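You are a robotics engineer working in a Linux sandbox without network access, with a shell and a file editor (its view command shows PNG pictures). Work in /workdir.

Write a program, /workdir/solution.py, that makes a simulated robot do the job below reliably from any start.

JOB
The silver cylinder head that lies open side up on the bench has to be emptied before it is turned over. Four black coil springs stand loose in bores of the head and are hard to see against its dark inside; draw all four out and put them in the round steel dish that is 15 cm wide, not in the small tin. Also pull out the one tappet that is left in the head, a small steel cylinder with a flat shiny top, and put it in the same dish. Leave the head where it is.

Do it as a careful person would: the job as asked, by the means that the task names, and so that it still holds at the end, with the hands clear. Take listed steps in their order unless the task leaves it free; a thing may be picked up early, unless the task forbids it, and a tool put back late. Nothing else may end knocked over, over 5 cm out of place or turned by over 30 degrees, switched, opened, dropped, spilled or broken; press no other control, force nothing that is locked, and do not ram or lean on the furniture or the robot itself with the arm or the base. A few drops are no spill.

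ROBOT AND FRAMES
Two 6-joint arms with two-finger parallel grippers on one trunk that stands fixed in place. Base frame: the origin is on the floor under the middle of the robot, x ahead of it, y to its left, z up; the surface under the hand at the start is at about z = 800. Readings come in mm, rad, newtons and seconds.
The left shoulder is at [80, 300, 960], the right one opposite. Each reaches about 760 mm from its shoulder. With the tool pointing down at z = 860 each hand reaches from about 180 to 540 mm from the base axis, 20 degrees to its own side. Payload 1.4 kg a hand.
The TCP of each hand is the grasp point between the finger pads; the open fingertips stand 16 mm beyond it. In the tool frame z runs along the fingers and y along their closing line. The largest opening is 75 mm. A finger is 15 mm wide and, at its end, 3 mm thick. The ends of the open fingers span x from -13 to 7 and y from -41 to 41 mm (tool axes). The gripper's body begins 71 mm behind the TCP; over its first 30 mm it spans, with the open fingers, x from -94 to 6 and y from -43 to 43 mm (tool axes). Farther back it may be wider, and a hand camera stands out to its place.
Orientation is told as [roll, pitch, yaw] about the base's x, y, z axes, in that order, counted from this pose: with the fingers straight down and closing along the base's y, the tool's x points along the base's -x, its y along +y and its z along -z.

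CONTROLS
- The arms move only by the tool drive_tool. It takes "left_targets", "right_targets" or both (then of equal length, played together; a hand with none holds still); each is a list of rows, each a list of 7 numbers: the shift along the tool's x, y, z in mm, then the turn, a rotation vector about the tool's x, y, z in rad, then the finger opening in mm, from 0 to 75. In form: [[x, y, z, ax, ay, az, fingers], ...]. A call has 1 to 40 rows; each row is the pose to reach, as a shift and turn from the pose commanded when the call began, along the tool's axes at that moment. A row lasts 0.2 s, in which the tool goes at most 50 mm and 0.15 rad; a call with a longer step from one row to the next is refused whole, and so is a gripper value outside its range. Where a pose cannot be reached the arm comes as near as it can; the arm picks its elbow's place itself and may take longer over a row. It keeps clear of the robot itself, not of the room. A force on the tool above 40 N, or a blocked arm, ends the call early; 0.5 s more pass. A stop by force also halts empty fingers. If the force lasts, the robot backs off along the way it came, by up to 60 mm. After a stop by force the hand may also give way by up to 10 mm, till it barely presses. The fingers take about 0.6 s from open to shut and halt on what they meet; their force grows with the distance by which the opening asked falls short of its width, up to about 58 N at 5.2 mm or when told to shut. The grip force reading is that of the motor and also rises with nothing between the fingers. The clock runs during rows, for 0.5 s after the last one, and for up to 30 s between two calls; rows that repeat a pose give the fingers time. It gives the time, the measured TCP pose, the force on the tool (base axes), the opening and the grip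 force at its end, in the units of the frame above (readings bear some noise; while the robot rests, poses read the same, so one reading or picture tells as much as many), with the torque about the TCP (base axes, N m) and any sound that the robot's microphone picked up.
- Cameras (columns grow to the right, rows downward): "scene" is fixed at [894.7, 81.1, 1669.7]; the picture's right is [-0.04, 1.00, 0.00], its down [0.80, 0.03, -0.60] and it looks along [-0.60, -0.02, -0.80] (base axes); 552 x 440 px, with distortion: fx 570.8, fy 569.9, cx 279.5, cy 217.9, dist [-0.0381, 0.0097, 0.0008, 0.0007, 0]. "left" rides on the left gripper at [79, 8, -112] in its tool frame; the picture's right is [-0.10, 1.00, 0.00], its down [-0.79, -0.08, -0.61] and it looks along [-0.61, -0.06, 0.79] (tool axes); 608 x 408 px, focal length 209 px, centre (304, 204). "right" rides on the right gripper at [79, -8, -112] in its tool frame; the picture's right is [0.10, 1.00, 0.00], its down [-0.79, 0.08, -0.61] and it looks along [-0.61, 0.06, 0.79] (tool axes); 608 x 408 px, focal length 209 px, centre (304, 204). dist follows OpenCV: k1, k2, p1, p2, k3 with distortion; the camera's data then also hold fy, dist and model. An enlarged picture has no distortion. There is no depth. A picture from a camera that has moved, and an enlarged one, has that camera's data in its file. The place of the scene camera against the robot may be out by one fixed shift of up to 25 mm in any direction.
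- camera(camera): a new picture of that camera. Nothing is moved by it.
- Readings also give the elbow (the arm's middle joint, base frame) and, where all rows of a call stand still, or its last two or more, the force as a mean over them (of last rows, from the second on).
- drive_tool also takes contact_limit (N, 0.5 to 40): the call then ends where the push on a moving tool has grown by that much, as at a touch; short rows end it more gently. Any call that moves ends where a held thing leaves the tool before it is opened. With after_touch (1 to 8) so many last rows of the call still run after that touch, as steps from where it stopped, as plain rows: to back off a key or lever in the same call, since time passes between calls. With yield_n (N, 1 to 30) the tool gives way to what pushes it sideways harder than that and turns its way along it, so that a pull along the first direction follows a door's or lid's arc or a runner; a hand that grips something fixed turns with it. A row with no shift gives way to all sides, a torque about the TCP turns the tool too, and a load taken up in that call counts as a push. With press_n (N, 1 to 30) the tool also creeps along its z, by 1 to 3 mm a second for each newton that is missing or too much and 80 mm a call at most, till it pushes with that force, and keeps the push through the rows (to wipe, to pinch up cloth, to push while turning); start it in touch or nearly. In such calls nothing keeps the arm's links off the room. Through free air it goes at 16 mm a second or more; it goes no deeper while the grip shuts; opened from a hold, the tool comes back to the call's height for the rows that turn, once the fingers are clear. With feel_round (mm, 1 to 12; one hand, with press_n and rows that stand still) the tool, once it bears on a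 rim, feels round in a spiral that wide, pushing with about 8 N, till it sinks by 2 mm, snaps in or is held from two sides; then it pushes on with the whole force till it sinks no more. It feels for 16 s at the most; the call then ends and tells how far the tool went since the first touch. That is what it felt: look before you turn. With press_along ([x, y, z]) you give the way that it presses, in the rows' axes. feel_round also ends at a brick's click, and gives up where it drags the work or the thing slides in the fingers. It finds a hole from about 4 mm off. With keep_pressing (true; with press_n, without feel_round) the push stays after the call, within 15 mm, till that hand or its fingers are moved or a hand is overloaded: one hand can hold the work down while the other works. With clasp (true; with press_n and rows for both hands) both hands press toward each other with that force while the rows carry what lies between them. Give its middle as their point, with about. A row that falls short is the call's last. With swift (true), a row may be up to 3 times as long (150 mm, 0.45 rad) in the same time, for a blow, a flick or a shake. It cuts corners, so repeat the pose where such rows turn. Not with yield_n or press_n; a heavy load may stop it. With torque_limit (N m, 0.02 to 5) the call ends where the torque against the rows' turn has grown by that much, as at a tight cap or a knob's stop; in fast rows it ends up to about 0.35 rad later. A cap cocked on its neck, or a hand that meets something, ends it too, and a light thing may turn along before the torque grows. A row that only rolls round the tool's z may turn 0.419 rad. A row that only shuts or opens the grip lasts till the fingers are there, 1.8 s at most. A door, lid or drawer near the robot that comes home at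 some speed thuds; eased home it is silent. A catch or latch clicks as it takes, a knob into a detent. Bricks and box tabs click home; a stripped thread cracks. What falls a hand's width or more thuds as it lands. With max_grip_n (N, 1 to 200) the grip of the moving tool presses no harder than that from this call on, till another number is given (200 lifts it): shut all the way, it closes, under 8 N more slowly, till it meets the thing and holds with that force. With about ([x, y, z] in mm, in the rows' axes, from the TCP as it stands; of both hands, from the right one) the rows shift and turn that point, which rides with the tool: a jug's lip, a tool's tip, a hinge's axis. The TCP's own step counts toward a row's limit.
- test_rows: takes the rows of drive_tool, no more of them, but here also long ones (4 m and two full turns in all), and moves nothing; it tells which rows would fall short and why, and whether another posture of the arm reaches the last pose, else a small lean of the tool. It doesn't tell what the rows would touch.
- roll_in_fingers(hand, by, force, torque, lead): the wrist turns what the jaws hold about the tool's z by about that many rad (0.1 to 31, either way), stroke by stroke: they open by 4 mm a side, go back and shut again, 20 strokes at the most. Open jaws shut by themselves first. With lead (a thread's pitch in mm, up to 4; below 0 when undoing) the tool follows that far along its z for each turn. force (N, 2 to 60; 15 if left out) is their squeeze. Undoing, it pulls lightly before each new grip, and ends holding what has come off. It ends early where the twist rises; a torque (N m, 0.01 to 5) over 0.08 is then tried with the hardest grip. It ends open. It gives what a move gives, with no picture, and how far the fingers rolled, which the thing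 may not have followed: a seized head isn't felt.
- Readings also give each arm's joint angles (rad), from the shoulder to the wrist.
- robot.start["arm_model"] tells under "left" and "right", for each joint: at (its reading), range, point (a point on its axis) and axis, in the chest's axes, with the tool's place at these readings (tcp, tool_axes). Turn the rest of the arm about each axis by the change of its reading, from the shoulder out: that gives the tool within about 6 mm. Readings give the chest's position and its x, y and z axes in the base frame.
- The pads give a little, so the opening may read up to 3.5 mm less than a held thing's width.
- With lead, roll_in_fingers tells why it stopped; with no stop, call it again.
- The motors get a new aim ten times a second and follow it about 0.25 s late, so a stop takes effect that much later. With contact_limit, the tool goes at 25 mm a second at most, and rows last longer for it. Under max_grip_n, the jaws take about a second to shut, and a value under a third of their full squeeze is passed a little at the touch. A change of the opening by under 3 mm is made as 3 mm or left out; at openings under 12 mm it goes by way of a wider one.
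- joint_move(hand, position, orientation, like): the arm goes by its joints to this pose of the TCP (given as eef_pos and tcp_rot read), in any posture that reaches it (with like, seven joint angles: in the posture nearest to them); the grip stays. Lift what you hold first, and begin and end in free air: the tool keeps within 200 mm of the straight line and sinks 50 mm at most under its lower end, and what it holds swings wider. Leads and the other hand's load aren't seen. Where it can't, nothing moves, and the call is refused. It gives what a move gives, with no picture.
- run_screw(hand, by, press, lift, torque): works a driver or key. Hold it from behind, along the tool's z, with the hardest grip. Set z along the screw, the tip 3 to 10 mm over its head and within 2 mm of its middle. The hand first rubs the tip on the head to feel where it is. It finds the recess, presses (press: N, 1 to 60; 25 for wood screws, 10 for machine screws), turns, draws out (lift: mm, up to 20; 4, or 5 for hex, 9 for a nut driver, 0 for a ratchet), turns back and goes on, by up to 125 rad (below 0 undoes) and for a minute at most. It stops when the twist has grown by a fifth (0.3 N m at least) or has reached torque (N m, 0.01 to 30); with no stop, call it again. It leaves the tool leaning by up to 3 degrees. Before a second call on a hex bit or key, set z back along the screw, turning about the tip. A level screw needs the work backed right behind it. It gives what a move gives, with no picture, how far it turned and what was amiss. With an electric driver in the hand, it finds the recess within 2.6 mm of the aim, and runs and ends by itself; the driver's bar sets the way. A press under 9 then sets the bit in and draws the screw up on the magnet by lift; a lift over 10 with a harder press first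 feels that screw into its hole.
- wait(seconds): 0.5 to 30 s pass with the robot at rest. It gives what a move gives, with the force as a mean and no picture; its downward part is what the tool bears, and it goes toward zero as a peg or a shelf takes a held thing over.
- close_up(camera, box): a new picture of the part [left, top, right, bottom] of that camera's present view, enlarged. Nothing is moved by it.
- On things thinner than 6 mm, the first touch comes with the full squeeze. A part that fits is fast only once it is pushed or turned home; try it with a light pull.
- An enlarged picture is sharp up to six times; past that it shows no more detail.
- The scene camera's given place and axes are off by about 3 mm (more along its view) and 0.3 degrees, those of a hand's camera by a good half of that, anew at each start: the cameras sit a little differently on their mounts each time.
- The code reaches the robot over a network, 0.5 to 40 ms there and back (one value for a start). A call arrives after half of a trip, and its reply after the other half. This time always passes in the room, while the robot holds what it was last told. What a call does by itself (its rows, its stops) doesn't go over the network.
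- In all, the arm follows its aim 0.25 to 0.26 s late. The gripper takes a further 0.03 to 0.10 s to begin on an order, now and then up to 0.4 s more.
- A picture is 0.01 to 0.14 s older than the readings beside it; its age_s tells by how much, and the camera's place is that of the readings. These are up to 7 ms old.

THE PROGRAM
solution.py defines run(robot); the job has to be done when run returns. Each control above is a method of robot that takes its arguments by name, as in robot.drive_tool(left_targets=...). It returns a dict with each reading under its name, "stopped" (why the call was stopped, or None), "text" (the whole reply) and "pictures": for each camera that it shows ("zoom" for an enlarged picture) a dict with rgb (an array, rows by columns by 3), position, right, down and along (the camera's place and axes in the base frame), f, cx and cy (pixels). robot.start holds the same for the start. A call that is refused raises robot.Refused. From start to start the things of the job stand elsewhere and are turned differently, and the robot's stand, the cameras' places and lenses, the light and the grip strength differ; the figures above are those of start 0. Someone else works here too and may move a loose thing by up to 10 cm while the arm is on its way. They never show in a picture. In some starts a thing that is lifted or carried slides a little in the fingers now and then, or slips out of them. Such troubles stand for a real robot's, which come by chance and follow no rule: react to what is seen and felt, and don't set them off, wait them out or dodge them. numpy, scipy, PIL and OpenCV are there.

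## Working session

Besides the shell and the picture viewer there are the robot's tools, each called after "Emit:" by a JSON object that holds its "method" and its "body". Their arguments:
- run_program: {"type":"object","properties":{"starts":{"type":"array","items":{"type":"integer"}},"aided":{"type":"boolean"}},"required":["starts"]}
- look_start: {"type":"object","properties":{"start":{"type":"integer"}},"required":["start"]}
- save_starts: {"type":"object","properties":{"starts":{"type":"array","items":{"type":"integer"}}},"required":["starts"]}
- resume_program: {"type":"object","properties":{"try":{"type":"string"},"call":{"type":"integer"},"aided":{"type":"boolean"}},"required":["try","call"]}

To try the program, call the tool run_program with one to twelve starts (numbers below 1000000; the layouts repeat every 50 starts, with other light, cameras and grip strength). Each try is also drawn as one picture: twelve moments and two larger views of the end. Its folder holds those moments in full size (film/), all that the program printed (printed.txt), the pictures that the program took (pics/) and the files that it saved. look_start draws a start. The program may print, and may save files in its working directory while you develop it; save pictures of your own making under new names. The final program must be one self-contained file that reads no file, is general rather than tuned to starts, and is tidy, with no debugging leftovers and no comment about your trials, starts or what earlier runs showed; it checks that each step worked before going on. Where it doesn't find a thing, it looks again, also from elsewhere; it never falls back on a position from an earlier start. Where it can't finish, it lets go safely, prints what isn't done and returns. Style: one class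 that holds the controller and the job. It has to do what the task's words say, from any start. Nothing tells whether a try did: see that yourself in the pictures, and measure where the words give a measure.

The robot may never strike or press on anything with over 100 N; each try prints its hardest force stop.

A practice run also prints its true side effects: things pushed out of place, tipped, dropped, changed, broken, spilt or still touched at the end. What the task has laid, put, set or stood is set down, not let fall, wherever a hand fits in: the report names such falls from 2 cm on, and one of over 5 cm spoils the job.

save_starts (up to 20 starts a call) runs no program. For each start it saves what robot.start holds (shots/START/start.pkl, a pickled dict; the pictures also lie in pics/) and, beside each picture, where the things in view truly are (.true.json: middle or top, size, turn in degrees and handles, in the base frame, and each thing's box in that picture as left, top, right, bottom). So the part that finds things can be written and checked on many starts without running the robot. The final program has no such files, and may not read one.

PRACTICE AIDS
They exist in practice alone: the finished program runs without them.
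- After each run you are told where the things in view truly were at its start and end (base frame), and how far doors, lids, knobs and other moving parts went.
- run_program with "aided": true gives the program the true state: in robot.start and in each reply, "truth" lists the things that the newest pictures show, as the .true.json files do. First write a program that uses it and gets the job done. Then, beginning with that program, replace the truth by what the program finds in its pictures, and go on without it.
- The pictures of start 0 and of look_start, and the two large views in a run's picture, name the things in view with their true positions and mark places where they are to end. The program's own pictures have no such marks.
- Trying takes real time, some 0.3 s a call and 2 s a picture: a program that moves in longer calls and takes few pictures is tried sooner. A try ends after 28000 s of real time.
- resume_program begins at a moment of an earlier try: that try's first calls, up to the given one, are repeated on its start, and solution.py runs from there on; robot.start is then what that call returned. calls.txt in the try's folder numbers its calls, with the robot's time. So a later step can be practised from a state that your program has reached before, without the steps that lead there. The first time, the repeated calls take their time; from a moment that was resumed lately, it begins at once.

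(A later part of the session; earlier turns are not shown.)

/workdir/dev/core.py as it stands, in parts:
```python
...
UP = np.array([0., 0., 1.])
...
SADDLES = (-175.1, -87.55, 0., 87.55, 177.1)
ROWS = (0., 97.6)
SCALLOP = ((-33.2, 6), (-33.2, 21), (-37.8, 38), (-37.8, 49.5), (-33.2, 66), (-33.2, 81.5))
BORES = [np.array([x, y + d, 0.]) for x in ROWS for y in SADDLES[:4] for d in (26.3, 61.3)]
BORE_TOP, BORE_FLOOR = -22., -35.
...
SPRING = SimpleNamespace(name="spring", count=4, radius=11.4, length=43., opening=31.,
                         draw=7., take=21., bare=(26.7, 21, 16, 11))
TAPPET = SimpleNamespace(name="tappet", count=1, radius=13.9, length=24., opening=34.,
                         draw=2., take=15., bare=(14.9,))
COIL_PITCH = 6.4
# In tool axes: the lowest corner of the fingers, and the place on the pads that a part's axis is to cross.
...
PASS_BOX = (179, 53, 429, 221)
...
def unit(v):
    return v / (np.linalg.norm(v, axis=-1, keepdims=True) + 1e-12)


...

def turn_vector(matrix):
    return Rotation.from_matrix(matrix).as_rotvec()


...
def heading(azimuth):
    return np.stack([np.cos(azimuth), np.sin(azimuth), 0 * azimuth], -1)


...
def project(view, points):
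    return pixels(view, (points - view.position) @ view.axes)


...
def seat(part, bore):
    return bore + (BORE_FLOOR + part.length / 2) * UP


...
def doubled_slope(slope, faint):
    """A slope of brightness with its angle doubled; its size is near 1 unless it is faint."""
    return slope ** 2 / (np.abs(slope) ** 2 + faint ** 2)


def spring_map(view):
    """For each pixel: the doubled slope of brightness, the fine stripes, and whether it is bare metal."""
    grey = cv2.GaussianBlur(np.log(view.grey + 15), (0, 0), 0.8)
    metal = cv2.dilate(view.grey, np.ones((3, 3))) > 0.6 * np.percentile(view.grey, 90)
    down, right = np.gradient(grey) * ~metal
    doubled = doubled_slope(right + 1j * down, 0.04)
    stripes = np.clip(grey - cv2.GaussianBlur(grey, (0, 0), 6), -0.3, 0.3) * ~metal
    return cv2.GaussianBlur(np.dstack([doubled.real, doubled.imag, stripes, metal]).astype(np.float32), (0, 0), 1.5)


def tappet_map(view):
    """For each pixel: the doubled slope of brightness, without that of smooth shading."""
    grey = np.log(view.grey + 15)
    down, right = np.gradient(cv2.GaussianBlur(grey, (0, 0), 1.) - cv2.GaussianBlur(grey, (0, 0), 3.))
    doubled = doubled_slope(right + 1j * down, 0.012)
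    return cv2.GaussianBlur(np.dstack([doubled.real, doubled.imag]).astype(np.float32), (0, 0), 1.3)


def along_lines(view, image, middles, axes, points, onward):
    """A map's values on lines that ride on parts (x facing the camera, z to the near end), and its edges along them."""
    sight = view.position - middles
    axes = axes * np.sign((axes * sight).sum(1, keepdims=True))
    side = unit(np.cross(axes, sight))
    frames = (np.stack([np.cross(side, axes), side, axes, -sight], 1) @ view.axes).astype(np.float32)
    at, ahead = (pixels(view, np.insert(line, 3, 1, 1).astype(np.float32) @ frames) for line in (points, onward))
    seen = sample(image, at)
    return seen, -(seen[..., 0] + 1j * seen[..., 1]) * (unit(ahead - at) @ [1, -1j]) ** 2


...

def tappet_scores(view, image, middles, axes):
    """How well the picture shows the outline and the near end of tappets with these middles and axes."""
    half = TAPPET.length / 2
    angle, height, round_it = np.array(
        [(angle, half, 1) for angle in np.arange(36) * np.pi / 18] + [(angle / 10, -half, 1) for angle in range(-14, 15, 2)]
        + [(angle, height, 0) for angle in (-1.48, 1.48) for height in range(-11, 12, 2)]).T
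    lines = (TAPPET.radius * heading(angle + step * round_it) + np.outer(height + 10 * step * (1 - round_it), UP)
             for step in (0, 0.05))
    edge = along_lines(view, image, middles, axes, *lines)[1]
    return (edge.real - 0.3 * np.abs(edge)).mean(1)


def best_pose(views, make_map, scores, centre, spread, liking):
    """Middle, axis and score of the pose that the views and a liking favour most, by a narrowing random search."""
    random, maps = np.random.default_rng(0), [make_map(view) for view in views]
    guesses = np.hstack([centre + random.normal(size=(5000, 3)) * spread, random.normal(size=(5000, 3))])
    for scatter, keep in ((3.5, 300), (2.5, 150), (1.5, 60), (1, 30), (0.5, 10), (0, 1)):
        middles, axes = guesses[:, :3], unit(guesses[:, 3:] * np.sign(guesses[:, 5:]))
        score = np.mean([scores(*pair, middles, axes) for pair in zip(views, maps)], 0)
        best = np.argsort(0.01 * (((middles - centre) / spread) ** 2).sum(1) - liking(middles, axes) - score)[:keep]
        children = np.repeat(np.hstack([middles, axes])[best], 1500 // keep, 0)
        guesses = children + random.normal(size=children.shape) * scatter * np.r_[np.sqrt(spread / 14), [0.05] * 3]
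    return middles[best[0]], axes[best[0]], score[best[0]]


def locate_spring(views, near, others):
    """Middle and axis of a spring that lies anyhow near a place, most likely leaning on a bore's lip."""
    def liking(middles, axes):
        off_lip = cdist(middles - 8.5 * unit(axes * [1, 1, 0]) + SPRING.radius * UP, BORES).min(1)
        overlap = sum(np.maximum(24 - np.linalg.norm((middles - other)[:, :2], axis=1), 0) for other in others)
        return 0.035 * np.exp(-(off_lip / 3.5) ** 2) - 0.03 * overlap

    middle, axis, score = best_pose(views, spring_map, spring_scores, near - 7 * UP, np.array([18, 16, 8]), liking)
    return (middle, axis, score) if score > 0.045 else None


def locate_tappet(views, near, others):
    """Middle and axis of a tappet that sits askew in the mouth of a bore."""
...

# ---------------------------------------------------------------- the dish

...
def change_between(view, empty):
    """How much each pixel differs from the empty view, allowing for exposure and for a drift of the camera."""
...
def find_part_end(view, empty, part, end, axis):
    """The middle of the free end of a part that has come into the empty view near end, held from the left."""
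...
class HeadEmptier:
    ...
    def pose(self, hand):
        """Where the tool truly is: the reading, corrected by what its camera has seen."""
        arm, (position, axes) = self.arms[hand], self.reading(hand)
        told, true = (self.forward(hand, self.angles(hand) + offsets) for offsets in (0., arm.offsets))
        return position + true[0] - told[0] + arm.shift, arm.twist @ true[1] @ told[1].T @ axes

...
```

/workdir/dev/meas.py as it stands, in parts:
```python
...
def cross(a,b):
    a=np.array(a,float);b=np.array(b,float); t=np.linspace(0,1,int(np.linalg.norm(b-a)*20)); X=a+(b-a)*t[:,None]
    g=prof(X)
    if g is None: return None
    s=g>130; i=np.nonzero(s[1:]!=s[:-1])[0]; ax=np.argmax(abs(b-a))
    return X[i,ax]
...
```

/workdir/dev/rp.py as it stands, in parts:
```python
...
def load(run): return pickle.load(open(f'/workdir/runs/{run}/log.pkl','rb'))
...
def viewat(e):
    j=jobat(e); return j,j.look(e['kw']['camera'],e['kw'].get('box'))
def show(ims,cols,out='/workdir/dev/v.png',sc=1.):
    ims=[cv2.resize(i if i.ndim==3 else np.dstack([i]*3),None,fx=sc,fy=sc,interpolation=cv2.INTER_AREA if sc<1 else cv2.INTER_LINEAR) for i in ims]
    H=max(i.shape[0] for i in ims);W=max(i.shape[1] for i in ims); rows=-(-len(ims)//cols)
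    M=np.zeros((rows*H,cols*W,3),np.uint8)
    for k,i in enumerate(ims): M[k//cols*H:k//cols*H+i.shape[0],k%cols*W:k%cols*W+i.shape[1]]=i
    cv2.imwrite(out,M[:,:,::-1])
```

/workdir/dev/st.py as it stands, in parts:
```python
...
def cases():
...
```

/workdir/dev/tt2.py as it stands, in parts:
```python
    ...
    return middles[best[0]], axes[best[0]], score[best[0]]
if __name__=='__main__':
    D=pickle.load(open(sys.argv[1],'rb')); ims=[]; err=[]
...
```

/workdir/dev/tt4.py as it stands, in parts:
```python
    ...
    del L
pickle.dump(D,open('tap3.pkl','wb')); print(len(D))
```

View /workdir/dev/v.png

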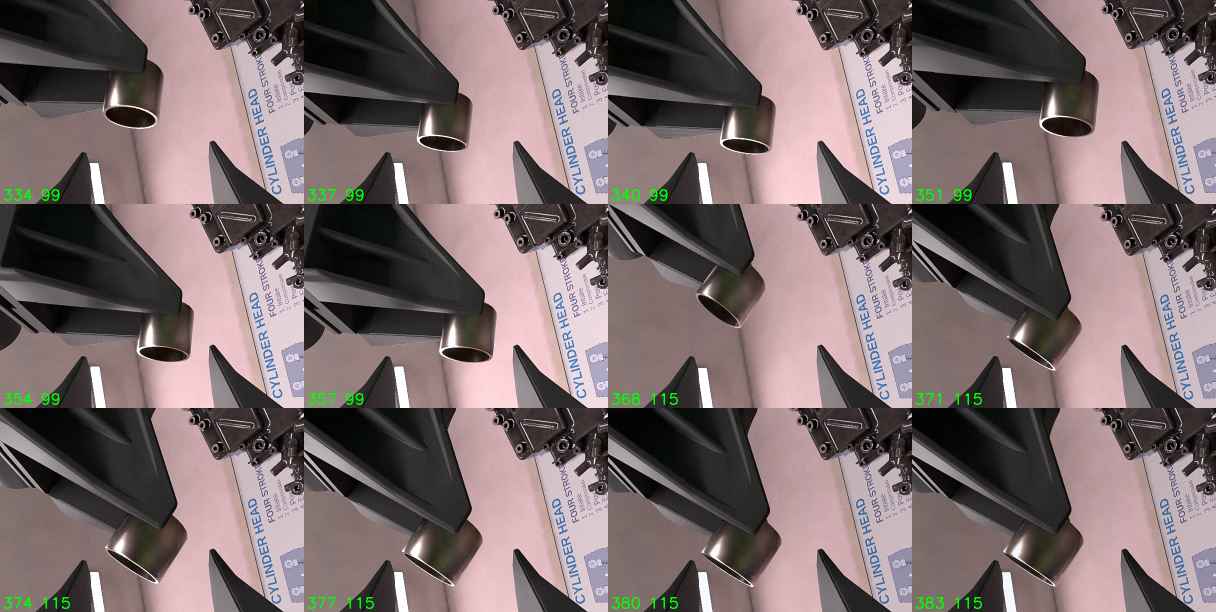

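```bash
cd /workdir/dev; cat > tt6.py <<'EOF'
from rp import *
import core, time
P=dict(eps=0.012,b0=1.0,b2=3.,b1=1.3,k=0.3,n=20000,coarse=3.,sp=14,mouth=0.04,sm=0.)
for a in sys.argv[1:]: k,v=a.split('='); P[k]=float(v)
def tmap(view):
    grey = np.log(view.grey + 15)
    down, right = np.gradient(cv2.GaussianBlur(grey, (0, 0), P['b0']) - cv2.GaussianBlur(grey, (0, 0), P['b2']))
    doubled = doubled_slope(right + 1j * down, P['eps'])
    return np.dstack([doubled.real, doubled.imag]).astype(np.float32)
def scores(view, image, middles, axes):
    half = TAPPET.length / 2
    angle, height, round_it = np.array(
        [(angle, half, 1) for angle in np.arange(36) * np.pi / 18] + [(angle / 10, -half, 1) for angle in range(-14, 15, 2)]
        + [(angle, height, 0) for angle in (-1.48, 1.48) for height in range(-11, 12, 2)]).T
    lines = (TAPPET.radius * heading(angle + step * round_it) + np.outer(height + 10 * step * (1 - round_it), UP)
             for step in (0, 0.05))
    edge = along_lines(view, image, middles, axes, *lines)[1]
    s=(edge.real - P['k'] * np.abs(edge)).mean(1)
    if P['sm']:
        angle,height=np.array([(a,h) for a in (-1,-.6,-.2,.2,.6,1) for h in np.arange(-9,10,2.)]).T
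        e=along_lines(view,image,middles,axes,*(13.9*heading(angle)+np.outer(height+st,UP) for st in(0,.5)))[1]
        s=s-P['sm']*np.maximum(-e.real,0).mean(1)
    return s
def search(views,maps,centre,spread,liking,n):
    random=np.random.default_rng(0)
    guesses = np.hstack([centre + random.normal(size=(n, 3)) * spread, random.normal(size=(n, 3))])
    for scatter, keep, blur in ((2.5, 300,P['coarse']), (1.5, 150,P['coarse']*.8), (1, 100,P['coarse']*.6), (0.6, 50,P['b1']), (0.3, 20,P['b1']), (0, 1,P['b1'])):
        middles, axes = guesses[:, :3], unit(guesses[:, 3:] * np.sign(guesses[:, 5:]))
        score = np.mean([scores(v,cv2.GaussianBlur(m,(0,0),max(blur,P['b1'])), middles, axes) for v,m in zip(views, maps)], 0)
        merit=score+liking(middles,axes)
        best = np.argsort(-merit)[:keep]
        children = np.repeat(np.hstack([middles, axes])[best], 3000 // keep, 0)
        guesses = children + random.normal(size=children.shape) * scatter * np.repeat([1,0.07],3)
    return merit[best[0]],middles[best[0]], axes[best[0]], score[best[0]]
def locate(views,near):
    maps=[tmap(v) for v in views]
    def liking(m,a):
        off=cdist(m-3*unit(a*[1,1,0])+13*UP,BORES).min(1)
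        return P['mouth']*np.exp(-(off/3)**2)-0.01*(((m-near+16*UP)/[25,25,7])**2).sum(1)
    R=[search(views,maps,near-14*UP,np.array([3,3,3.]),liking,5000),search(views,maps,near-16*UP,np.array([P['sp']*1.5]*2+[5]),liking,int(P['n']))]
    return R
if __name__=='__main__':
    D=pickle.load(open('tap3.pkl','rb')); t0=time.time(); good=0; out=[]
    for k,(run,n,views,rel,tilt) in enumerate(D):
        R=locate(views,BORES[7]); tt=min(tilt,180-tilt); b=max(R,key=lambda r:r[0])
        ok=lambda r: abs(np.degrees(np.arccos(r[2][2]))-tt)<10 and np.linalg.norm(r[1]-rel)<4.5
        good+=ok(b); out.append(f"{k}:"+'|'.join(f"{r[0]:.2f}{'+' if ok(r) else '-'}" for r in R)+f"e{np.linalg.norm(b[1]-rel):.0f}")
    print(sys.argv[1:],good,len(D),f'{time.time()-t0:.0f}s',*out)
EOF
for a in "" "sm=0.5" "sm=1" "b1=0.9 b0=0.8 b2=2" "eps=0.025" "eps=0.025 sm=1" "coarse=4.5 sm=0.5" "k=0 sm=0.5"; do python3 tt6.py $a; done
```

```text
[] 9 11 18s 0:0.34+|0.29+e1 1:0.27-|0.38-e5 2:0.38+|0.38+e2 3:0.28+|0.27+e2 4:0.35+|0.35+e2 5:0.40+|0.39+e2 6:0.37+|0.37+e2 7:0.42+|0.41+e2 8:0.44+|0.44+e3 9:0.21-|0.30+e1 10:0.24-|0.40-e7
['sm=0.5'] 9 11 38s 0:0.33+|0.33+e1 1:0.22-|0.33-e5 2:0.36+|0.36+e2 3:0.27+|0.27+e2 4:0.33+|0.33+e1 5:0.39+|0.39+e2 6:0.36+|0.36+e2 7:0.35+|0.35+e2 8:0.38+|0.39+e1 9:0.18-|0.28+e1 10:0.19-|0.31-e5
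['sm=1'] 9 11 35s 0:0.32+|0.32+e1 1:0.19-|0.27-e5 2:0.35+|0.35+e2 3:0.25+|0.25+e2 4:0.30+|0.30+e2 5:0.38+|0.38+e2 6:0.36+|0.36+e2 7:0.32+|0.32+e3 8:0.34+|0.34+e2 9:0.16-|0.27+e1 10:0.17-|0.25-e8
['b1=0.9', 'b0=0.8', 'b2=2'] 9 11 20s 0:0.35+|0.35+e2 1:0.27-|0.36-e5 2:0.38+|0.38+e1 3:0.30+|0.30+e2 4:0.35+|0.32+e1 5:0.41+|0.41+e2 6:0.37+|0.36+e2 7:0.39+|0.38+e2 8:0.42+|0.42+e2 9:0.19-|0.29+e2 10:0.21-|0.37-e7
['eps=0.025'] 9 11 19s 0:0.31+|0.31+e1 1:0.23-|0.34-e5 2:0.34+|0.35+e2 3:0.26+|0.26+e2 4:0.32+|0.31+e1 5:0.37+|0.37+e2 6:0.34+|0.34+e2 7:0.38+|0.38+e3 8:0.40+|0.40+e2 9:0.19-|0.27+e2 10:0.19-|0.37-e7
['eps=0.025', 'sm=1'] 9 11 28s 0:0.30+|0.30+e1 1:0.18-|0.26-e4 2:0.33+|0.33+e1 3:0.24+|0.25+e2 4:0.28+|0.28+e2 5:0.36+|0.36+e2 6:0.34+|0.33+e2 7:0.30+|0.30+e2 8:0.32+|0.32+e2 9:0.14-|0.26+e1 10:0.15-|0.22-e5
['coarse=4.5', 'sm=0.5'] 9 11 34s 0:0.33+|0.33+e1 1:0.22-|0.33-e5 2:0.36+|0.36+e2 3:0.27+|0.27+e2 4:0.32+|0.33+e2 5:0.39+|0.39+e2 6:0.36+|0.36+e2 7:0.35+|0.35+e3 8:0.39+|0.39+e3 9:0.18-|0.28+e1 10:0.19-|0.30-e7
['k=0', 'sm=0.5'] 9 11 30s 0:0.51+|0.51+e1 1:0.39-|0.53-e6 2:0.55+|0.55+e2 3:0.43+|0.43+e2 4:0.51+|0.51+e2 5:0.58+|0.58+e2 6:0.54+|0.54+e2 7:0.55+|0.55+e2 8:0.59+|0.59+e2 9:0.35-|0.45+e3 10:0.35-|0.52-e5
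```

```bash
cd /workdir/dev; cat st.py; sed -n 30,60p st11.py; python3 -c "
import pickle;D=pickle.load(open('strays.pkl','rb'));print(len(D),type(D[0]),[type(x) for x in D[0]] if not isinstance(D[0],dict) else D[0].keys())"
```

```text
from rp import *
import glob,os
def cases():
    if os.path.exists('strays.pkl'): return pickle.load(open('strays.pkl','rb'))
    out=[]
    for f in sorted(glob.glob('/workdir/runs/029_*')+glob.glob('/workdir/runs/030_*')):
        L=load(f.split('/')[-1]); G={}
        h=[np.array(t['centre']) for e in L if e['call']=='camera' for t in e['reply']['truth'] if 'cylinder head' in t['name']][0]+[-5,0,50]
        for e in L:
            if 'stray' in e:
                j,v=viewat(e); idx=e['stray'][0]
                v.position,v.axes=(v.position-j.head_origin)@j.head_axes,j.head_axes.T@v.axes
                T=[(np.array(t['centre'])-h,t['tilt']) for t in e['reply']['truth'] if 'valve spring' in t['name']]
                G.setdefault(idx,dict(run=f[-3:],index=idx,views=[],T=T))['views'].append(v)
        for g in G.values():
            T=sorted(g['T'],key=lambda t:np.linalg.norm(t[0]-BORES[g['index']]-[0,0,-14]))
            g['true']=T[0]; g['others']=[t[0] for t in T[1:]]; out.append(g)
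    pickle.dump(out,open('strays.pkl','wb')); return out
def draw(v,middle,axis,col=(0,255,0)):
    im=(255*(v.rgb/255.)**.6).astype(np.uint8).copy()
    a=unit(np.cross(axis,[.3,.5,.8]));b=np.cross(axis,a);t=np.arange(25)[:,None]*np.pi/12
    for h in (-21.5,21.5): cv2.polylines(im,[project(v,middle+h*axis+11.4*(np.cos(t)*a+np.sin(t)*b)).round().astype(np.int32)],True,col if h>0 else (255,0,0),1)
    return im
if __name__=='__main__':
    for g in cases(): print(g['run'],g['index'],len(g['views']),g['true'][0]-BORES[g['index']],g['true'][1])
        off_lip = cdist(middles - 8.5*unit(axes*[1,1,0]) + 11.3*UP, BORES).min(1)
        doubt -= P['lip']*np.exp(-0.5*(off_lip/P['sg'])**2)
        best = np.argsort(doubt - score)[:keep]
        children = np.repeat(np.hstack([middles, axes])[best], 1500 // keep, 0)
        guesses = children + random.normal(size=children.shape) * scatter * np.repeat([1, 0.05], 3)
    return middles[best[0]], axes[best[0]], score[best[0]]
R=[];NEG=[]
for g in cases():
    b=BORES[g['index']]; c,t=g['true']; t=min(t,180-t); near=b if np.linalg.norm((c-b)[:2])<38 else c+[5,-5,0]
    m,a,s=locate_spring(g['views'],near,g['others']); e=m-c; dt=np.degrees(np.arccos(a[2]))-t
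    R.append((np.linalg.norm(e),abs(dt),s))
    if R[-1][0]>5 or abs(dt)>13 or s<.05: print('  ',g['run'],g['index'],c-b,t,'err',e,'dt %d s %.2f'%(dt,s))
    if g['index']==3 and 'new' not in g and len(NEG)<4: NEG.append(locate_spring(g['views'],BORES[2],g['others']+[c])[2])
R=np.array(R); np.set_printoptions(precision=2); print(sys.argv[1:],'mean',R.mean(0),'neg',np.array(NEG))
55 <class 'dict'> dict_keys(['run', 'index', 'views', 'T', 'true', 'others', 'ref'])
```

```bash
cd /workdir/dev; python3 - <<'EOF'
s=open('core.py').read()
a=s.index('def spring_map(view):'); b=s.index('def along_lines(')
s=s[:a]+'''def spring_map(view):
    """For each pixel: the doubled slope of brightness, the fine stripes, and whether it is bare metal."""
    grey = blurred(np.log(view.grey + 15), 0.8)
    metal = cv2.dilate(view.grey, np.ones((3, 3))) > 0.6 * np.percentile(view.grey, 90)
    down, right = np.gradient(grey) * ~metal
    doubled = doubled_slope(right + 1j * down, 0.04)
    stripes = np.clip(grey - blurred(grey, 6), -0.3, 0.3) * ~metal
    return np.dstack([doubled.real, doubled.imag, stripes, metal])


def tappet_map(view):
    """For each pixel: the doubled slope of brightness, without that of smooth shading."""
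    grey = np.log(view.grey + 15)
    down, right = np.gradient(blurred(grey, 1) - blurred(grey, 3))
    doubled = doubled_slope(right + 1j * down, 0.015)
    return np.dstack([doubled.real, doubled.imag])


'''+s[b:]
a=s.index('def tappet_scores('); b=s.index('# ---------------------------------------------------------------- the dish')
s=s[:a]+'''def tappet_scores(view, image, middles, axes):
    """How well the picture shows the near end and the outline of tappets with these middles and axes."""
    half, radius = TAPPET.length / 2, TAPPET.radius
    lines = (np.vstack([(radius - 0.6) * heading(np.arange(36) * np.pi / 18 + step) + half * UP,
                        radius * heading(np.linspace(-1.4, 1.4, 15) + step) - half * UP,
                        *(radius * heading(angle) + np.outer(np.arange(1 - half, half, 2) + 10 * step, UP)
                          for angle in (-1.48, 1.48))]) for step in (0, 0.05))
    edge = along_lines(view, image, middles, axes, *lines)[1]
    return (edge.real - 0.3 * np.abs(edge)).mean(1)


def best_pose(part, views, centre, spread, liking, axis=np.zeros(3)):
    """Middle, axis and score of the pose that the views and a liking favour most, by a narrowing random search."""
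    make_map, scores = (spring_map, spring_scores) if part is SPRING else (tappet_map, tappet_scores)
    random, maps = np.random.default_rng(0), [make_map(view) for view in views]
    guesses = np.r_[centre, axis] + random.normal(size=(part.guesses, 6)) * np.r_[spread, 0.3, 0.3, 0.3]
    for scatter, keep, blur in ((3, 300, 3), (2, 150, 2.4), (1.2, 80, 1.8), (0.7, 40, 1.4), (0.4, 15, 1.4), (0, 1, 1.4)):
        middles, axes = guesses[:, :3], unit(guesses[:, 3:])
        score = np.mean([scores(view, blurred(image, blur), middles, axes) for view, image in zip(views, maps)], 0)
        best = np.argsort(0.01 * (((middles - centre) / spread) ** 2).sum(1) - liking(middles, axes) - score)[:keep]
        children = np.repeat(np.hstack([middles, axes])[best], 2400 // keep, 0)
        guesses = children + random.normal(size=children.shape) * scatter * np.repeat([1, 0.06], 3)
    return middles[best[0]], axes[best[0]], score[best[0]]


def locate_stray(part, views, near, others):
    """Middle and upward axis of a part that lies anyhow near a place, most likely leaning in a bore's mouth."""
    def liking(middles, axes):
        mouths = middles - part.leaning[0] * unit(axes * axes[:, 2:] * [1, 1, 0]) - part.leaning[1] * UP
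        overlap = sum(np.maximum(24 - np.linalg.norm((middles - other)[:, :2], axis=1), 0) for other in others)
        return 0.035 * np.exp(-(cdist(mouths, BORES).min(1) / 3.5) ** 2) - 0.03 * overlap

    middle, axis, score = best_pose(part, views, near + (part.length / 2 - 28.5) * UP, [18, 17, 8], liking)
    return middle, axis * np.sign(axis[2]), score


'''+s[b:]
s=s.replace('''def turn_vector(matrix):''','''def blurred(image, width):
    return cv2.GaussianBlur(image.astype(np.float32), (0, 0), width)


def turn_vector(matrix):''')
s=s.replace("bare=(26.7, 21, 16, 11))","bare=(26.7, 21, 16, 11), leaning=(8.5, -11.4), guesses=5000, least_score=0.045)").replace("bare=(14.9,))","bare=(14.9,), leaning=(3., -13.), guesses=20000, least_score=0.2)")
open('core.py','w').write(s)
EOF
cat > st12.py <<'EOF'
from st import *
import core_v10,time
for name,fn in (('old',lambda v,n,o:core_v10.locate_spring(v,n,o)),('new',lambda v,n,o:locate_stray(SPRING,v,n,o)))[int(sys.argv[1]):]:
    R=[];NEG=[];t0=time.time()
    for g in cases():
        b=BORES[g['index']]; c,t=g['true']; t=min(t,180-t); near=b if np.linalg.norm((c-b)[:2])<38 else (c+[5,-5,0])*[1,1,0]
        m,a,s=fn(g['views'],near,g['others']); e=m-c; dt=np.degrees(np.arccos(a[2]))-t
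        R.append((np.linalg.norm(e),abs(dt),s))
        if g['index']==3 and len(NEG)<6: NEG.append(fn(g['views'],BORES[2],g['others']+[c])[2])
    R=np.array(R); np.set_printoptions(precision=3); print(name,'good',((R[:,0]<5)&(R[:,1]<13)&(R[:,2]>.045)).sum(),len(R),'median',np.median(R,0),'neg',np.array(NEG),time.time()-t0)
EOF
cat > tt7.py <<'EOF'
from rp import *
out=[]
for k,(run,n,views,rel,tilt) in enumerate(pickle.load(open('tap3.pkl','rb'))):
    m,a,s=locate_stray(TAPPET,views,BORES[7],[]); out.append(f"{k}:{np.degrees(np.arccos(a[2])):.0f}/{tilt}{(m-rel).round().astype(int)}{s:.2f}".replace(' ',','))
print(*out)
EOF
(python3 st12.py 0 &  python3 tt7.py; wait)
```

```text
0:46/43[,1,,0,-2]0.30 1:35/155[,5,-2,,0]0.43 2:24/25[,1,-1,-1]0.35 3:39/37[,1,-1,,0]0.26 4:30/31[,2,-1,,0]0.33 5:41/42[,3,-1,-1]0.39 6:53/54[,1,-1,,0]0.34 7:41/47[,2,,0,-1]0.41 8:47/41[2,1,0]0.44 9:42/139[0,0,0]0.29 10:47/180[5,1,2]0.40
old good 49 55 median [1.958 3.266 0.118] neg [0.044 0.046 0.02  0.055 0.032 0.027] 73.2360532283783
new good 49 55 median [2.02  3.141 0.115] neg [0.037 0.043 0.007 0.031 0.056 0.036] 98.27136945724487
```

```bash
cd /workdir/dev; cat > tt8.py <<'EOF'
from rp import *
D=pickle.load(open('tap3.pkl','rb')); ims=[]
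def ring(views,m):
    maps=[blurred(tappet_map(v),1.4) for v in views]
    M=m+np.array(list(product((-2,-1,0,1,2),repeat=3)),float); A=np.tile(UP,(len(M),1))
    L=[13.3*heading(np.arange(36)*np.pi/18+s)+12*UP for s in (0,.05)]
    r=np.mean([(lambda e:(e.real-.3*abs(e)).mean(1))(along_lines(v,i,M,A,*L)[1]) for v,i in zip(views,maps)],0)
    f=np.mean([tappet_scores(v,i,M,A) for v,i in zip(views,maps)],0)
    return f'{r.max():.2f}/{f.max():.2f}'
for k,(run,n,views,rel,tilt) in enumerate(D): print(k,ring(views,seat(TAPPET,BORES[7])),ring(views,seat(TAPPET,BORES[6])),end='; ')
run,n,views,rel,tilt=pickle.load(open('tap1.pkl','rb'))[0]; print('seated',ring(views,seat(TAPPET,BORES[7])),locate_stray(TAPPET,views,BORES[7],[]))
for k in (1,10):
    run,n,views,rel,tilt=D[k]; m,a,s=locate_stray(TAPPET,views,BORES[7],[]); print(a)
    for v in views:
        c=project(v,rel); z=v.f/np.linalg.norm(v.position-rel)*64; im=cv2.resize(cv2.getRectSubPix(v.rgb,(int(z),int(z)),tuple(map(float,c))),(200,200)); im=np.clip(255*(im/255.)**0.6,0,255).astype(np.uint8)
        u=unit(np.cross(a,[.3,.5,.1])); R=13.9*heading(np.arange(30)*np.pi/15)@[u,np.cross(a,u),a]
        for p in (project(v,np.vstack([m+R+12*a,m+R-12*a]))-c)*200/int(z)+99.5: cv2.circle(im,tuple(p.round().astype(int)),1,(0,255,0),-1)
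        ims.append(im)
show(ims,6)
EOF
python3 tt8.py
```

```text
0 0.14/0.15 0.09/0.07; 1 0.04/0.07 0.11/0.06; 2 -0.01/-0.06 -0.04/-0.04; 3 0.06/0.02 -0.02/-0.03; 4 0.13/0.09 -0.02/-0.04; 5 0.04/0.05 -0.02/-0.03; 6 0.03/0.04 0.01/-0.03; 7 0.20/0.12 0.01/-0.03; 8 0.19/0.13 0.04/-0.02; 9 -0.02/-0.02 0.09/0.04; 10 0.05/0.00 0.59/0.32; seated 0.56/0.35 (array([ -3.3, 148.5, -14.4]), array([-0.4, -0.5,  0.8]), np.float64(0.43503230857925684))
[-0.5 -0.2  0.8]
[-0.7 -0.2  0.7]
```

View /workdir/dev/v.png

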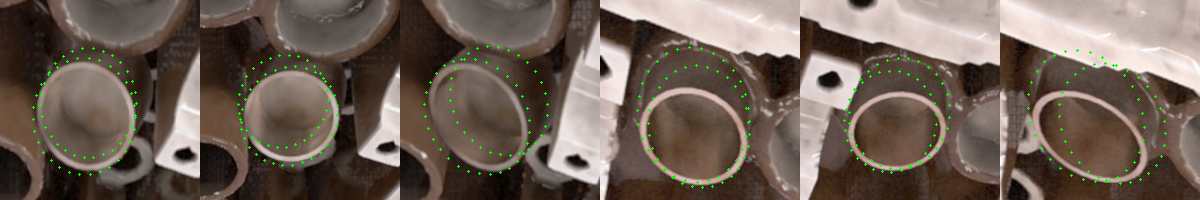

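```bash
cd /workdir/dev; python3 - <<'EOF'
s=open('core.py').read()
old=s[s.index("    edge = along_lines(view, image, middles, axes, *lines)[1]"):s.index("def best_pose(")]
new='''    edge = along_lines(view, image, middles, axes, *lines)[1]
    fit = edge.real - 0.3 * np.abs(edge) - 0.15
    side_on = np.linalg.norm(np.cross(axes, unit(view.position - middles)), axis=1)
    shown = np.clip(2 * side_on - 0.6, 0, 1) * np.clip((middles[:, 2] - BORE_TOP) / 6, 0, 1)
    return (fit[:, :36].mean(1) + shown * fit[:, 36:].mean(1)) / 2


'''
s=s.replace(old,new)
old=s[s.index("        return 0.035 * np.exp(-(cdist(mouths"):s.index("    middle, axis, score = best_pose(part, views, near")]
new='''        off = np.minimum(cdist(mouths, BORES), cdist(middles, seat(part, BORES)) + 40 * (1 - np.abs(axes[:, 2:])))
        return 0.035 * np.exp(-(off.min(1) / 3.5) ** 2) - 0.03 * overlap

'''
s=s.replace(old,new)
s=s.replace("BORES = [np.array([x, y + d, 0.]) for x in ROWS for y in SADDLES[:4] for d in (26.3, 61.3)]","BORES = np.array([[x, y + d, 0.] for x in ROWS for y in SADDLES[:4] for d in (26.3, 61.3)])")
open('core.py','w').write(s)
EOF
cat > tt9.py <<'EOF'
from rp import *
import glob
if not glob.glob('tap0.pkl'):
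    D=[]
    for f in sorted(glob.glob('/workdir/runs/034_*')):
        L=load(f.split('/')[-1]); V=[]
        for e in L:
            if e['call']=='close_up' and e['kw']['camera']=='right' and e['job']['head'][1] is not None and e['n']<270:
                j,v=viewat(e); v.position=(v.position-j.head_origin)@j.head_axes; v.axes=j.head_axes.T@v.axes
                c=project(v,BORES[7])
                if 60<c[0]<548 and 60<c[1]<348: V.append(v)
        D.append(V[-1:])
    pickle.dump(D,open('tap0.pkl','wb'))
for V in pickle.load(open('tap0.pkl','rb')):
    m,a,s=locate_stray(TAPPET,V,BORES[7],[]); print(f"{np.degrees(np.arccos(a[2])):.0f}{(m-seat(TAPPET,BORES[7])).round().astype(int)}{s:.2f}",end=' ')
print()
for k,(run,n,views,rel,tilt) in enumerate(pickle.load(open('tap3.pkl','rb'))):
    if k in (1,9,10): print('neg',locate_stray(TAPPET,views,BORES[7]+[0,20,0] if k>1 else BORES[6]-[10,10,0],[rel])[2].round(2),end=' ')
EOF
(python3 tt9.py &  python3 tt7.py; wait)
```

```text
1[0 0 0]0.20 1[0 0 0]0.20 2[0 0 0]0.21 1[0 0 0]0.19 1[0 0 0]0.20 3[ 0 -1 -1]0.20 2[0 0 0]0.21 0[ 0 -1  0]0.21 
neg 0.14 neg 0.11 neg 0.13 0:45/43[,1,-1,-1]0.16 1:20/155[,0,-2,-1]0.21 2:24/25[,1,-1,-1]0.21 3:38/37[,3,-1,-1]0.11 4:30/31[,1,-1,,0]0.17 5:43/42[,2,-1,-1]0.22 6:53/54[,1,-1,,0]0.19 7:50/47[3,0,0]0.17 8:35/41[,1,,0,-1]0.19 9:49/139[-4,22,-9]0.08 10:2/180[1,0,0]0.22
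```

```bash
cd /workdir/dev; cat > th1.py <<'EOF'
from rp import *
import glob
D=[]
for f in sum([sorted(glob.glob(f'/workdir/runs/{p}_*')) for p in sys.argv[1:]],[]):
    run=f.split('/')[-1]; L=load(run); empty=None
    for i,e in enumerate(L):
        if e['call']=='close_up' and e['kw']['camera']=='left' and tuple(e['kw']['box'])==PASS_BOX and 'job' in e:
            j,v=viewat(e); held=j.arms['right'].load
            if held is None or held.part.name!='tappet': continue
            k=i-1
            while L[k]['call']=='wait': k-=1
            if 'left_targets' in L[k]['kw'] and L[k]['kw']['left_targets'][-1][:6]!=[0]*6 and len(L[k]['kw']['left_targets'])>2: empty=v; c=0; continue
            c+=1
            if c>4: continue
            pos,axes=j.pose('right'); del v.free
            D.append((run,e['n'],v,empty,pos+axes@held.end,axes@held.way,c))
    del L
print(len(D)); pickle.dump(D,open('hand.pkl','wb'))
EOF
python3 th1.py 021 023 024 025 026 034 035; cat > th2.py <<'EOF'
from rp import *
import time
D=pickle.load(open('hand.pkl','rb')); ims=[]; out=[]; t0=time.time(); last=None
TAPPET.guesses=int(sys.argv[1])
for run,n,v,empty,end,way,c in D:
    if c==1: off=np.zeros(3)
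    old=find_part_end(v,empty,TAPPET,end+off,-way)
    m,a,s=best_pose(TAPPET,[v],end+off-12*way,[12,12,12],lambda m,a:0,way); a=a*np.sign(a@way); new=m+12*a
    off=new-end if s>0.1 else off
    if run!=last: out.append('\n'+run[:3]+run[9:]); last=run
    d=99 if old is None else np.linalg.norm(new-old)
    out.append(f"{n}:{d:.1f}/{np.degrees(np.arccos(a@way)):.0f}/{s:.2f}")
    if d>3:
        im=v.rgb.copy(); u=unit(np.cross(a,[.3,.5,.1])); R=13.9*heading(np.arange(30)*np.pi/15)@[u,np.cross(a,u),a]
        for p in project(v,np.vstack([m+R+12*a,m+R-12*a])): cv2.circle(im,tuple(p.round().astype(int)),2,(0,255,0),-1)
        cv2.putText(im,f"{run[9:]} {n}",(5,400),0,1,(0,255,0),2); ims.append(im)
print(*out,time.time()-t0); show(ims[::max(1,len(ims)//20)][:20],5,sc=0.42)
EOF
python3 th2.py 20000
```

```text
Traceback (most recent call last):
  File "/workdir/dev/th1.py", line 13, in <module>
    c+=1
    ^
NameError: name 'c' is not defined
Traceback (most recent call last):
  File "/workdir/dev/th2.py", line 3, in <module>
    D=pickle.load(open('hand.pkl','rb')); ims=[]; out=[]; t0=time.time(); last=None
                  ~~~~^^^^^^^^^^^^^^^^^
FileNotFoundError: [Errno 2] No such file or directory: 'hand.pkl'
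```

View /workdir/dev/v.png

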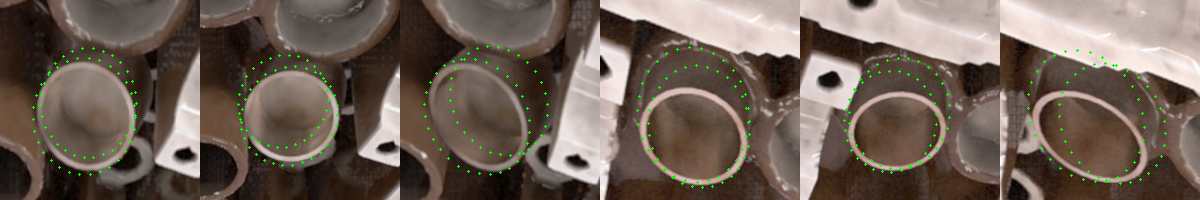

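```bash
cd /workdir/dev; python3 - <<'EOF'
s=open('th1.py').read()
s=s.replace("if 'left_targets' in L[k]['kw'] and L[k]['kw']['left_targets'][-1][:6]!=[0]*6 and len(L[k]['kw']['left_targets'])>2: empty","if 'left_targets' in L[k]['kw'] and (empty is None or np.abs(L[k]['kw']['left_targets'][-1][:6]).max()>1e-6 or 'right_targets' in L[k-1]['kw'] and len(L[k-1]['kw']['right_targets'])>7): empty").replace("L=load(run); empty=None","L=load(run); empty=None; c=99").replace("if held is None or held.part.name!='tappet': continue","if held is None or held.part.name!='tappet': empty=None; continue")
open('th1.py','w').write(s)
EOF
python3 th1.py 021 023 024 025 026 034 035 && python3 th2.py 20000
```

```text
114

021116 287:4.2/2/0.30 290:5.1/3/0.31 293:6.2/3/0.30 296:7.6/3/0.30 
021121 294:4.9/1/0.30 297:2.7/1/0.30 300:8.0/1/0.31 303:8.0/1/0.30 
021123 322:5.3/4/0.30 325:6.9/4/0.28 328:7.9/4/0.26 
021156 293:5.2/5/0.30 296:3.7/4/0.30 299:5.4/4/0.28 
023119 290:4.2/2/0.32 293:8.5/1/0.29 296:9.9/2/0.28 299:10.5/2/0.28 
023122 292:4.2/2/0.32 295:7.1/2/0.31 298:6.2/2/0.29 301:7.2/2/0.29 
023124 295:5.2/2/0.33 298:7.2/2/0.30 301:2.7/2/0.31 
023158 282:5.6/1/0.31 285:7.0/1/0.30 288:6.5/1/0.30 291:7.4/1/0.29 
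024120 77:7.9/19/0.32 80:2.2/18/0.29 83:2.6/18/0.29 86:3.3/17/0.27 
024126 73:5.9/21/0.14 76:20.6/83/0.18 79:12.9/19/0.15 82:10.5/18/0.15 
024127 77:4.3/7/0.28 80:8.3/5/0.28 83:5.8/5/0.25 86:5.9/5/0.25 
024129 75:3.0/16/0.29 78:9.3/15/0.29 81:13.1/17/0.26 84:12.4/17/0.26 
025109 75:4.6/2/0.31 78:6.7/1/0.29 81:9.8/1/0.28 84:7.5/1/0.28 
025110 195:24.1/17/0.11 198:19.5/63/0.12 201:39.6/37/0.13 205:41.1/36/0.12 
025111 76:14.9/30/0.29 79:6.7/29/0.28 82:12.4/29/0.26 85:14.5/28/0.24 
025125 75:3.9/11/0.30 78:5.7/11/0.29 81:3.5/10/0.26 84:6.1/10/0.26 
026159 287:4.2/3/0.31 290:5.2/2/0.32 293:4.5/3/0.31 296:5.3/2/0.30 
026160 295:5.4/2/0.30 298:8.8/2/0.31 301:4.6/2/0.28 
026175 292:5.5/1/0.33 295:3.1/1/0.31 298:2.9/3/0.30 
026176 290:5.0/2/0.30 293:9.1/1/0.30 296:2.9/3/0.30 
026177 299:4.1/3/0.33 302:3.1/3/0.32 305:3.3/2/0.30 
026179 297:5.8/4/0.32 300:9.6/3/0.30 303:7.4/2/0.28 
034218 295:5.0/3/0.31 298:7.3/3/0.31 301:2.1/5/0.30 
034219 301:6.6/3/0.31 304:5.5/3/0.32 307:6.5/3/0.30 310:8.9/4/0.30 
034220 298:3.3/3/0.29 301:9.3/2/0.29 304:3.8/3/0.28 
034222 298:4.8/1/0.33 301:7.7/1/0.32 304:6.3/1/0.32 307:6.7/1/0.32 
034226 298:5.8/1/0.30 301:6.0/2/0.31 304:2.2/3/0.30 
034228 304:5.2/2/0.30 307:3.8/2/0.29 310:1.8/3/0.29 
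034231 299:5.4/2/0.30 302:7.5/1/0.28 305:8.7/1/0.27 308:7.5/1/0.26 
035268 334:8.2/38/0.27 337:9.1/36/0.24 340:12.1/35/0.24 351:13.2/36/0.26 354:10.6/37/0.26 357:8.6/37/0.25 368:17.4/36/0.25 371:19.9/37/0.23 374:15.4/40/0.21 377:16.0/39/0.21 52.27925682067871
```

View /workdir/dev/v.png

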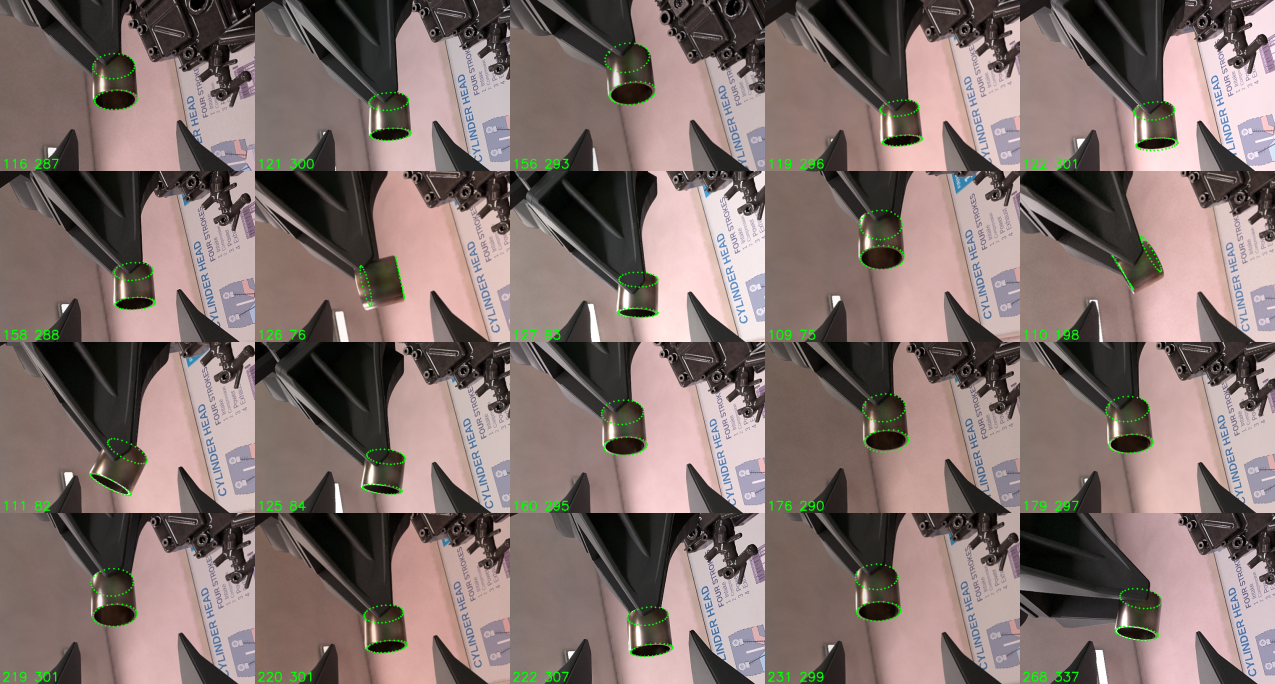

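```bash
cd /workdir/dev; python3 - <<'EOF'
s=open('core.py').read()
s=s.replace("(radius - 0.6) * heading(np.arange(36) * np.pi / 18 + step) + half * UP,","ring * heading(np.arange(36) * np.pi / 18 + step) + half * UP,")
s=s.replace("    half, radius = TAPPET.length / 2, TAPPET.radius\n","    half, radius = TAPPET.length / 2, TAPPET.radius\n    ring = np.resize([radius, radius - TAPPET_WALL], (36, 1))\n")
s=s.replace("COIL_PITCH = 6.4","COIL_PITCH, TAPPET_WALL = 6.4, 1.4")
open('core.py','w').write(s)
EOF
cat > th3.py <<'EOF'
from rp import *
import core
D=pickle.load(open('hand.pkl','rb')); TAPPET.guesses=8000
for wall in map(float,sys.argv[1:]):
    core.TAPPET_WALL=wall; E=[]; O={}
    for run,n,v,empty,end,way,c in D:
        if run[:3] in('024','025','035'): continue
        if c==1: off=np.zeros(3)
        old=find_part_end(v,empty,TAPPET,end+off,-way)
        m,a,s=best_pose(TAPPET,[v],end+off-12*way,[12,12,12],lambda m,a:0,way); a=a*np.sign(a@way); new=m+12*a
        off=new-end; sight=unit(new-v.position); E.append([(new-old)@sight,np.linalg.norm(np.cross(new-old,sight)),s]); O.setdefault(run,[]).append([(new-end)@sight,(old-end)@sight])
    E=np.array(E); np.set_printoptions(precision=2); print(wall,'mean',E.mean(0),'sd',E.std(0),'min',E.min(0),'max',E.max(0),'scatter new/old',np.mean([np.std(o,0) for o in O.values()],0),flush=True)
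EOF
python3 th3.py 0 1.0 1.3 & python3 th3.py 1.6 1.9; wait
```

```text
0.0 mean [3.85 3.96 0.28] sd [3.31 2.02 0.02] min [-4.07  0.94  0.25] max [11.05  7.27  0.32] scatter new/old [1.47 1.6 ]
1.6 mean [3.04 3.71 0.29] sd [3.19 2.12 0.01] min [-4.35  0.89  0.26] max [10.7   7.3   0.32] scatter new/old [1.22 1.57]
1.0 mean [3.51 3.44 0.29] sd [2.89 2.14 0.01] min [-3.84  0.73  0.25] max [9.52 7.41 0.33] scatter new/old [1.12 1.53]
1.9 mean [2.9  3.81 0.29] sd [3.24 2.06 0.01] min [-4.19  1.04  0.26] max [10.01  7.33  0.32] scatter new/old [1.14 1.57]
1.3 mean [3.16 3.74 0.29] sd [3.24 2.13 0.01] min [-4.84  0.99  0.26] max [12.05  7.39  0.32] scatter new/old [1.24 1.58]
```

```bash
cd /workdir/dev; cat > th4.py <<'EOF'
from rp import *
import core
D=pickle.load(open('hand.pkl','rb')); TAPPET.guesses=8000; core.TAPPET_WALL=1.2; ims=[]
for run,n,v,empty,end,way,c in D:
    if run not in('023_start119','034_start231','026_start175'): continue
    if c==1: off=np.zeros(3)
    old=find_part_end(v,empty,TAPPET,end+off,-way)
    m,a,s=best_pose(TAPPET,[v],end+off-12*way,[12,12,12],lambda m,a:0,way); a=a*np.sign(a@way); new=m+12*a
    off=new-end; print(run,n,(new-end)@v.axes,(old-end)@v.axes,np.linalg.norm(new-v.position).round())
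    im=v.rgb.copy(); u=unit(np.cross(a,[.3,.5,.1])); R=13.9*heading(np.arange(30)*np.pi/15)@[u,np.cross(a,u),a]
    for p in project(v,np.vstack([m+R+12*a,m+R-12*a,new])): cv2.circle(im,tuple(p.round().astype(int)),1,(0,255,0),-1)
    for p in project(v,np.vstack([old+R,old])): cv2.circle(im,tuple(p.round().astype(int)),1,(255,0,255),-1)
    ims.append(cv2.getRectSubPix(im,(200,200),tuple(map(float,project(v,m)))))
show(ims,6,sc=1.1)
EOF
python3 th4.py
```

```text
023_start119 290 [ 1.2 -5.5  1.3] [ 5.3 -5.   2.7] 137.0
023_start119 293 [ 1.2 -5.2 -0.6] [-4.3 -3.9 -1.2] 140.0
023_start119 296 [ 1.4 -4.9  0.4] [ 0.5 -6.  -2.6] 145.0
023_start119 299 [ 1.2 -4.9  0.4] [ 0.5 -6.  -3.6] 145.0
026_start175 292 [ 3.8 -2.7  7.8] [-0.7 -1.7  5.2] 139.0
026_start175 295 [ 3.9 -2.6  7.2] [ 3.5 -2.8  4.9] 138.0
026_start175 298 [ 4.3 -2.2  8.1] [ 3.3 -2.4  3.2] 144.0
034_start231 299 [ 3.8 -5.2  5.5] [ 7.9 -3.8  3. ] 140.0
034_start231 302 [ 3.9 -5.9  9.3] [ 3.4 -6.   3.5] 145.0
034_start231 305 [ 4.5 -5.9 11.9] [ 3.3 -6.1  1.1] 152.0
034_start231 308 [ 5.  -5.5 13.1] [ 3.6 -5.5  0.5] 154.0
```

View /workdir/dev/v.png

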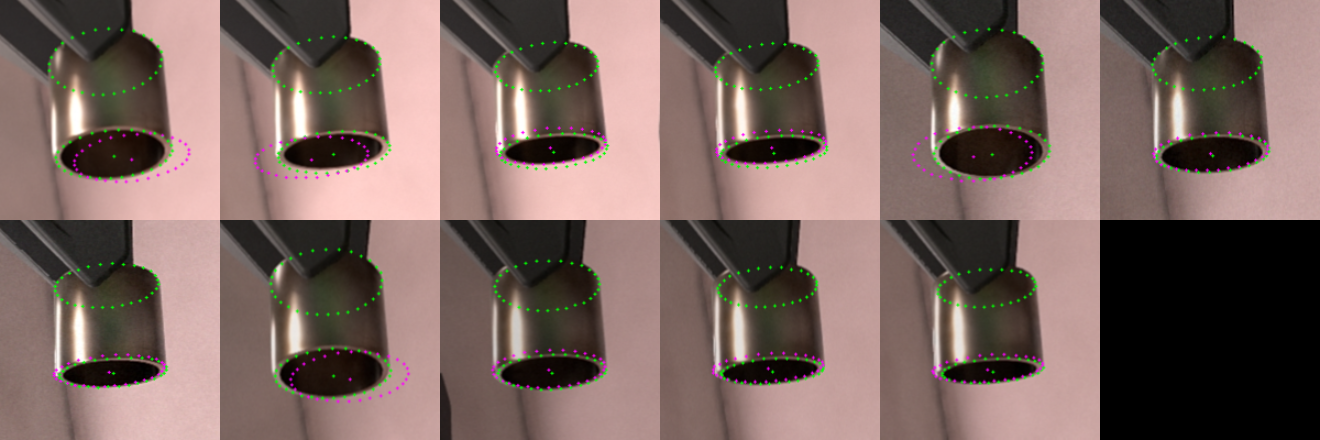

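```bash
cd /workdir/dev; cat > th5.py <<'EOF'
from rp import *
import core
D=pickle.load(open('hand.pkl','rb')); TAPPET.guesses=8000; core.TAPPET_WALL=1.2
mode=sys.argv[1]
for par in map(float,sys.argv[2:]):
    E=[]; O={}
    for run,n,v,empty,end,way,c in D:
        if run[:3] in('024','025','035'): continue
        if c==1: off=np.zeros(3)
        old=find_part_end(v,empty,TAPPET,end+off,-way)
        if mode=='blur': V=[SimpleNamespace(**{**vars(v),'grey':blurred(v.grey,par)})]
        else: V=[v,SimpleNamespace(**{**vars(v),'grey':60*np.clip(change_between(v,empty)/par,0.,1)})]
        m,a,s=best_pose(TAPPET,V,end+off-12*way,[12,12,12],lambda m,a:0,way); a=a*np.sign(a@way); new=m+12*a
        off=new-end; sight=unit(new-v.position); O.setdefault(run,[]).append([(new-end)@sight,(old-end)@sight])
        if c>2: E.append([(new-old)@sight,np.linalg.norm(np.cross(new-old,sight)),s])
    E=np.array(E); np.set_printoptions(precision=2); print(mode,par,'mean',E.mean(0),'sd',E.std(0),'min',E.min(0),'max',E.max(0),'scatter new/old',np.mean([np.std(o,0) for o in O.values()],0),flush=True)
EOF
python3 th5.py blur 0.5 1.5 2.5 & python3 th5.py mask 0.15 0.3; wait
```

```text
blur 0.5 mean [4.67 3.09 0.28] sd [3.42 2.42 0.01] min [-1.5   0.74  0.25] max [11.05  7.13  0.31] scatter new/old [1.25 1.6 ]
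mask 0.15 mean [5.44 3.09 0.23] sd [2.68 2.44 0.01] min [-2.    0.86  0.19] max [10.23  7.21  0.26] scatter new/old [1.13 1.54]
blur 1.5 mean [6.62 2.92 0.27] sd [3.52 2.5  0.01] min [-0.7   0.63  0.24] max [13.38  7.07  0.28] scatter new/old [1.44 1.57]
blur 2.5 mean [12.33  3.32  0.24] sd [4.6  2.5  0.01] min [0.31 0.76 0.21] max [17.16  7.    0.25] scatter new/old [2.78 1.59]
mask 0.3 mean [5.45 3.36 0.24] sd [3.03 2.44 0.01] min [-1.69  0.9   0.21] max [10.24  7.14  0.27] scatter new/old [1.02 1.56]
```

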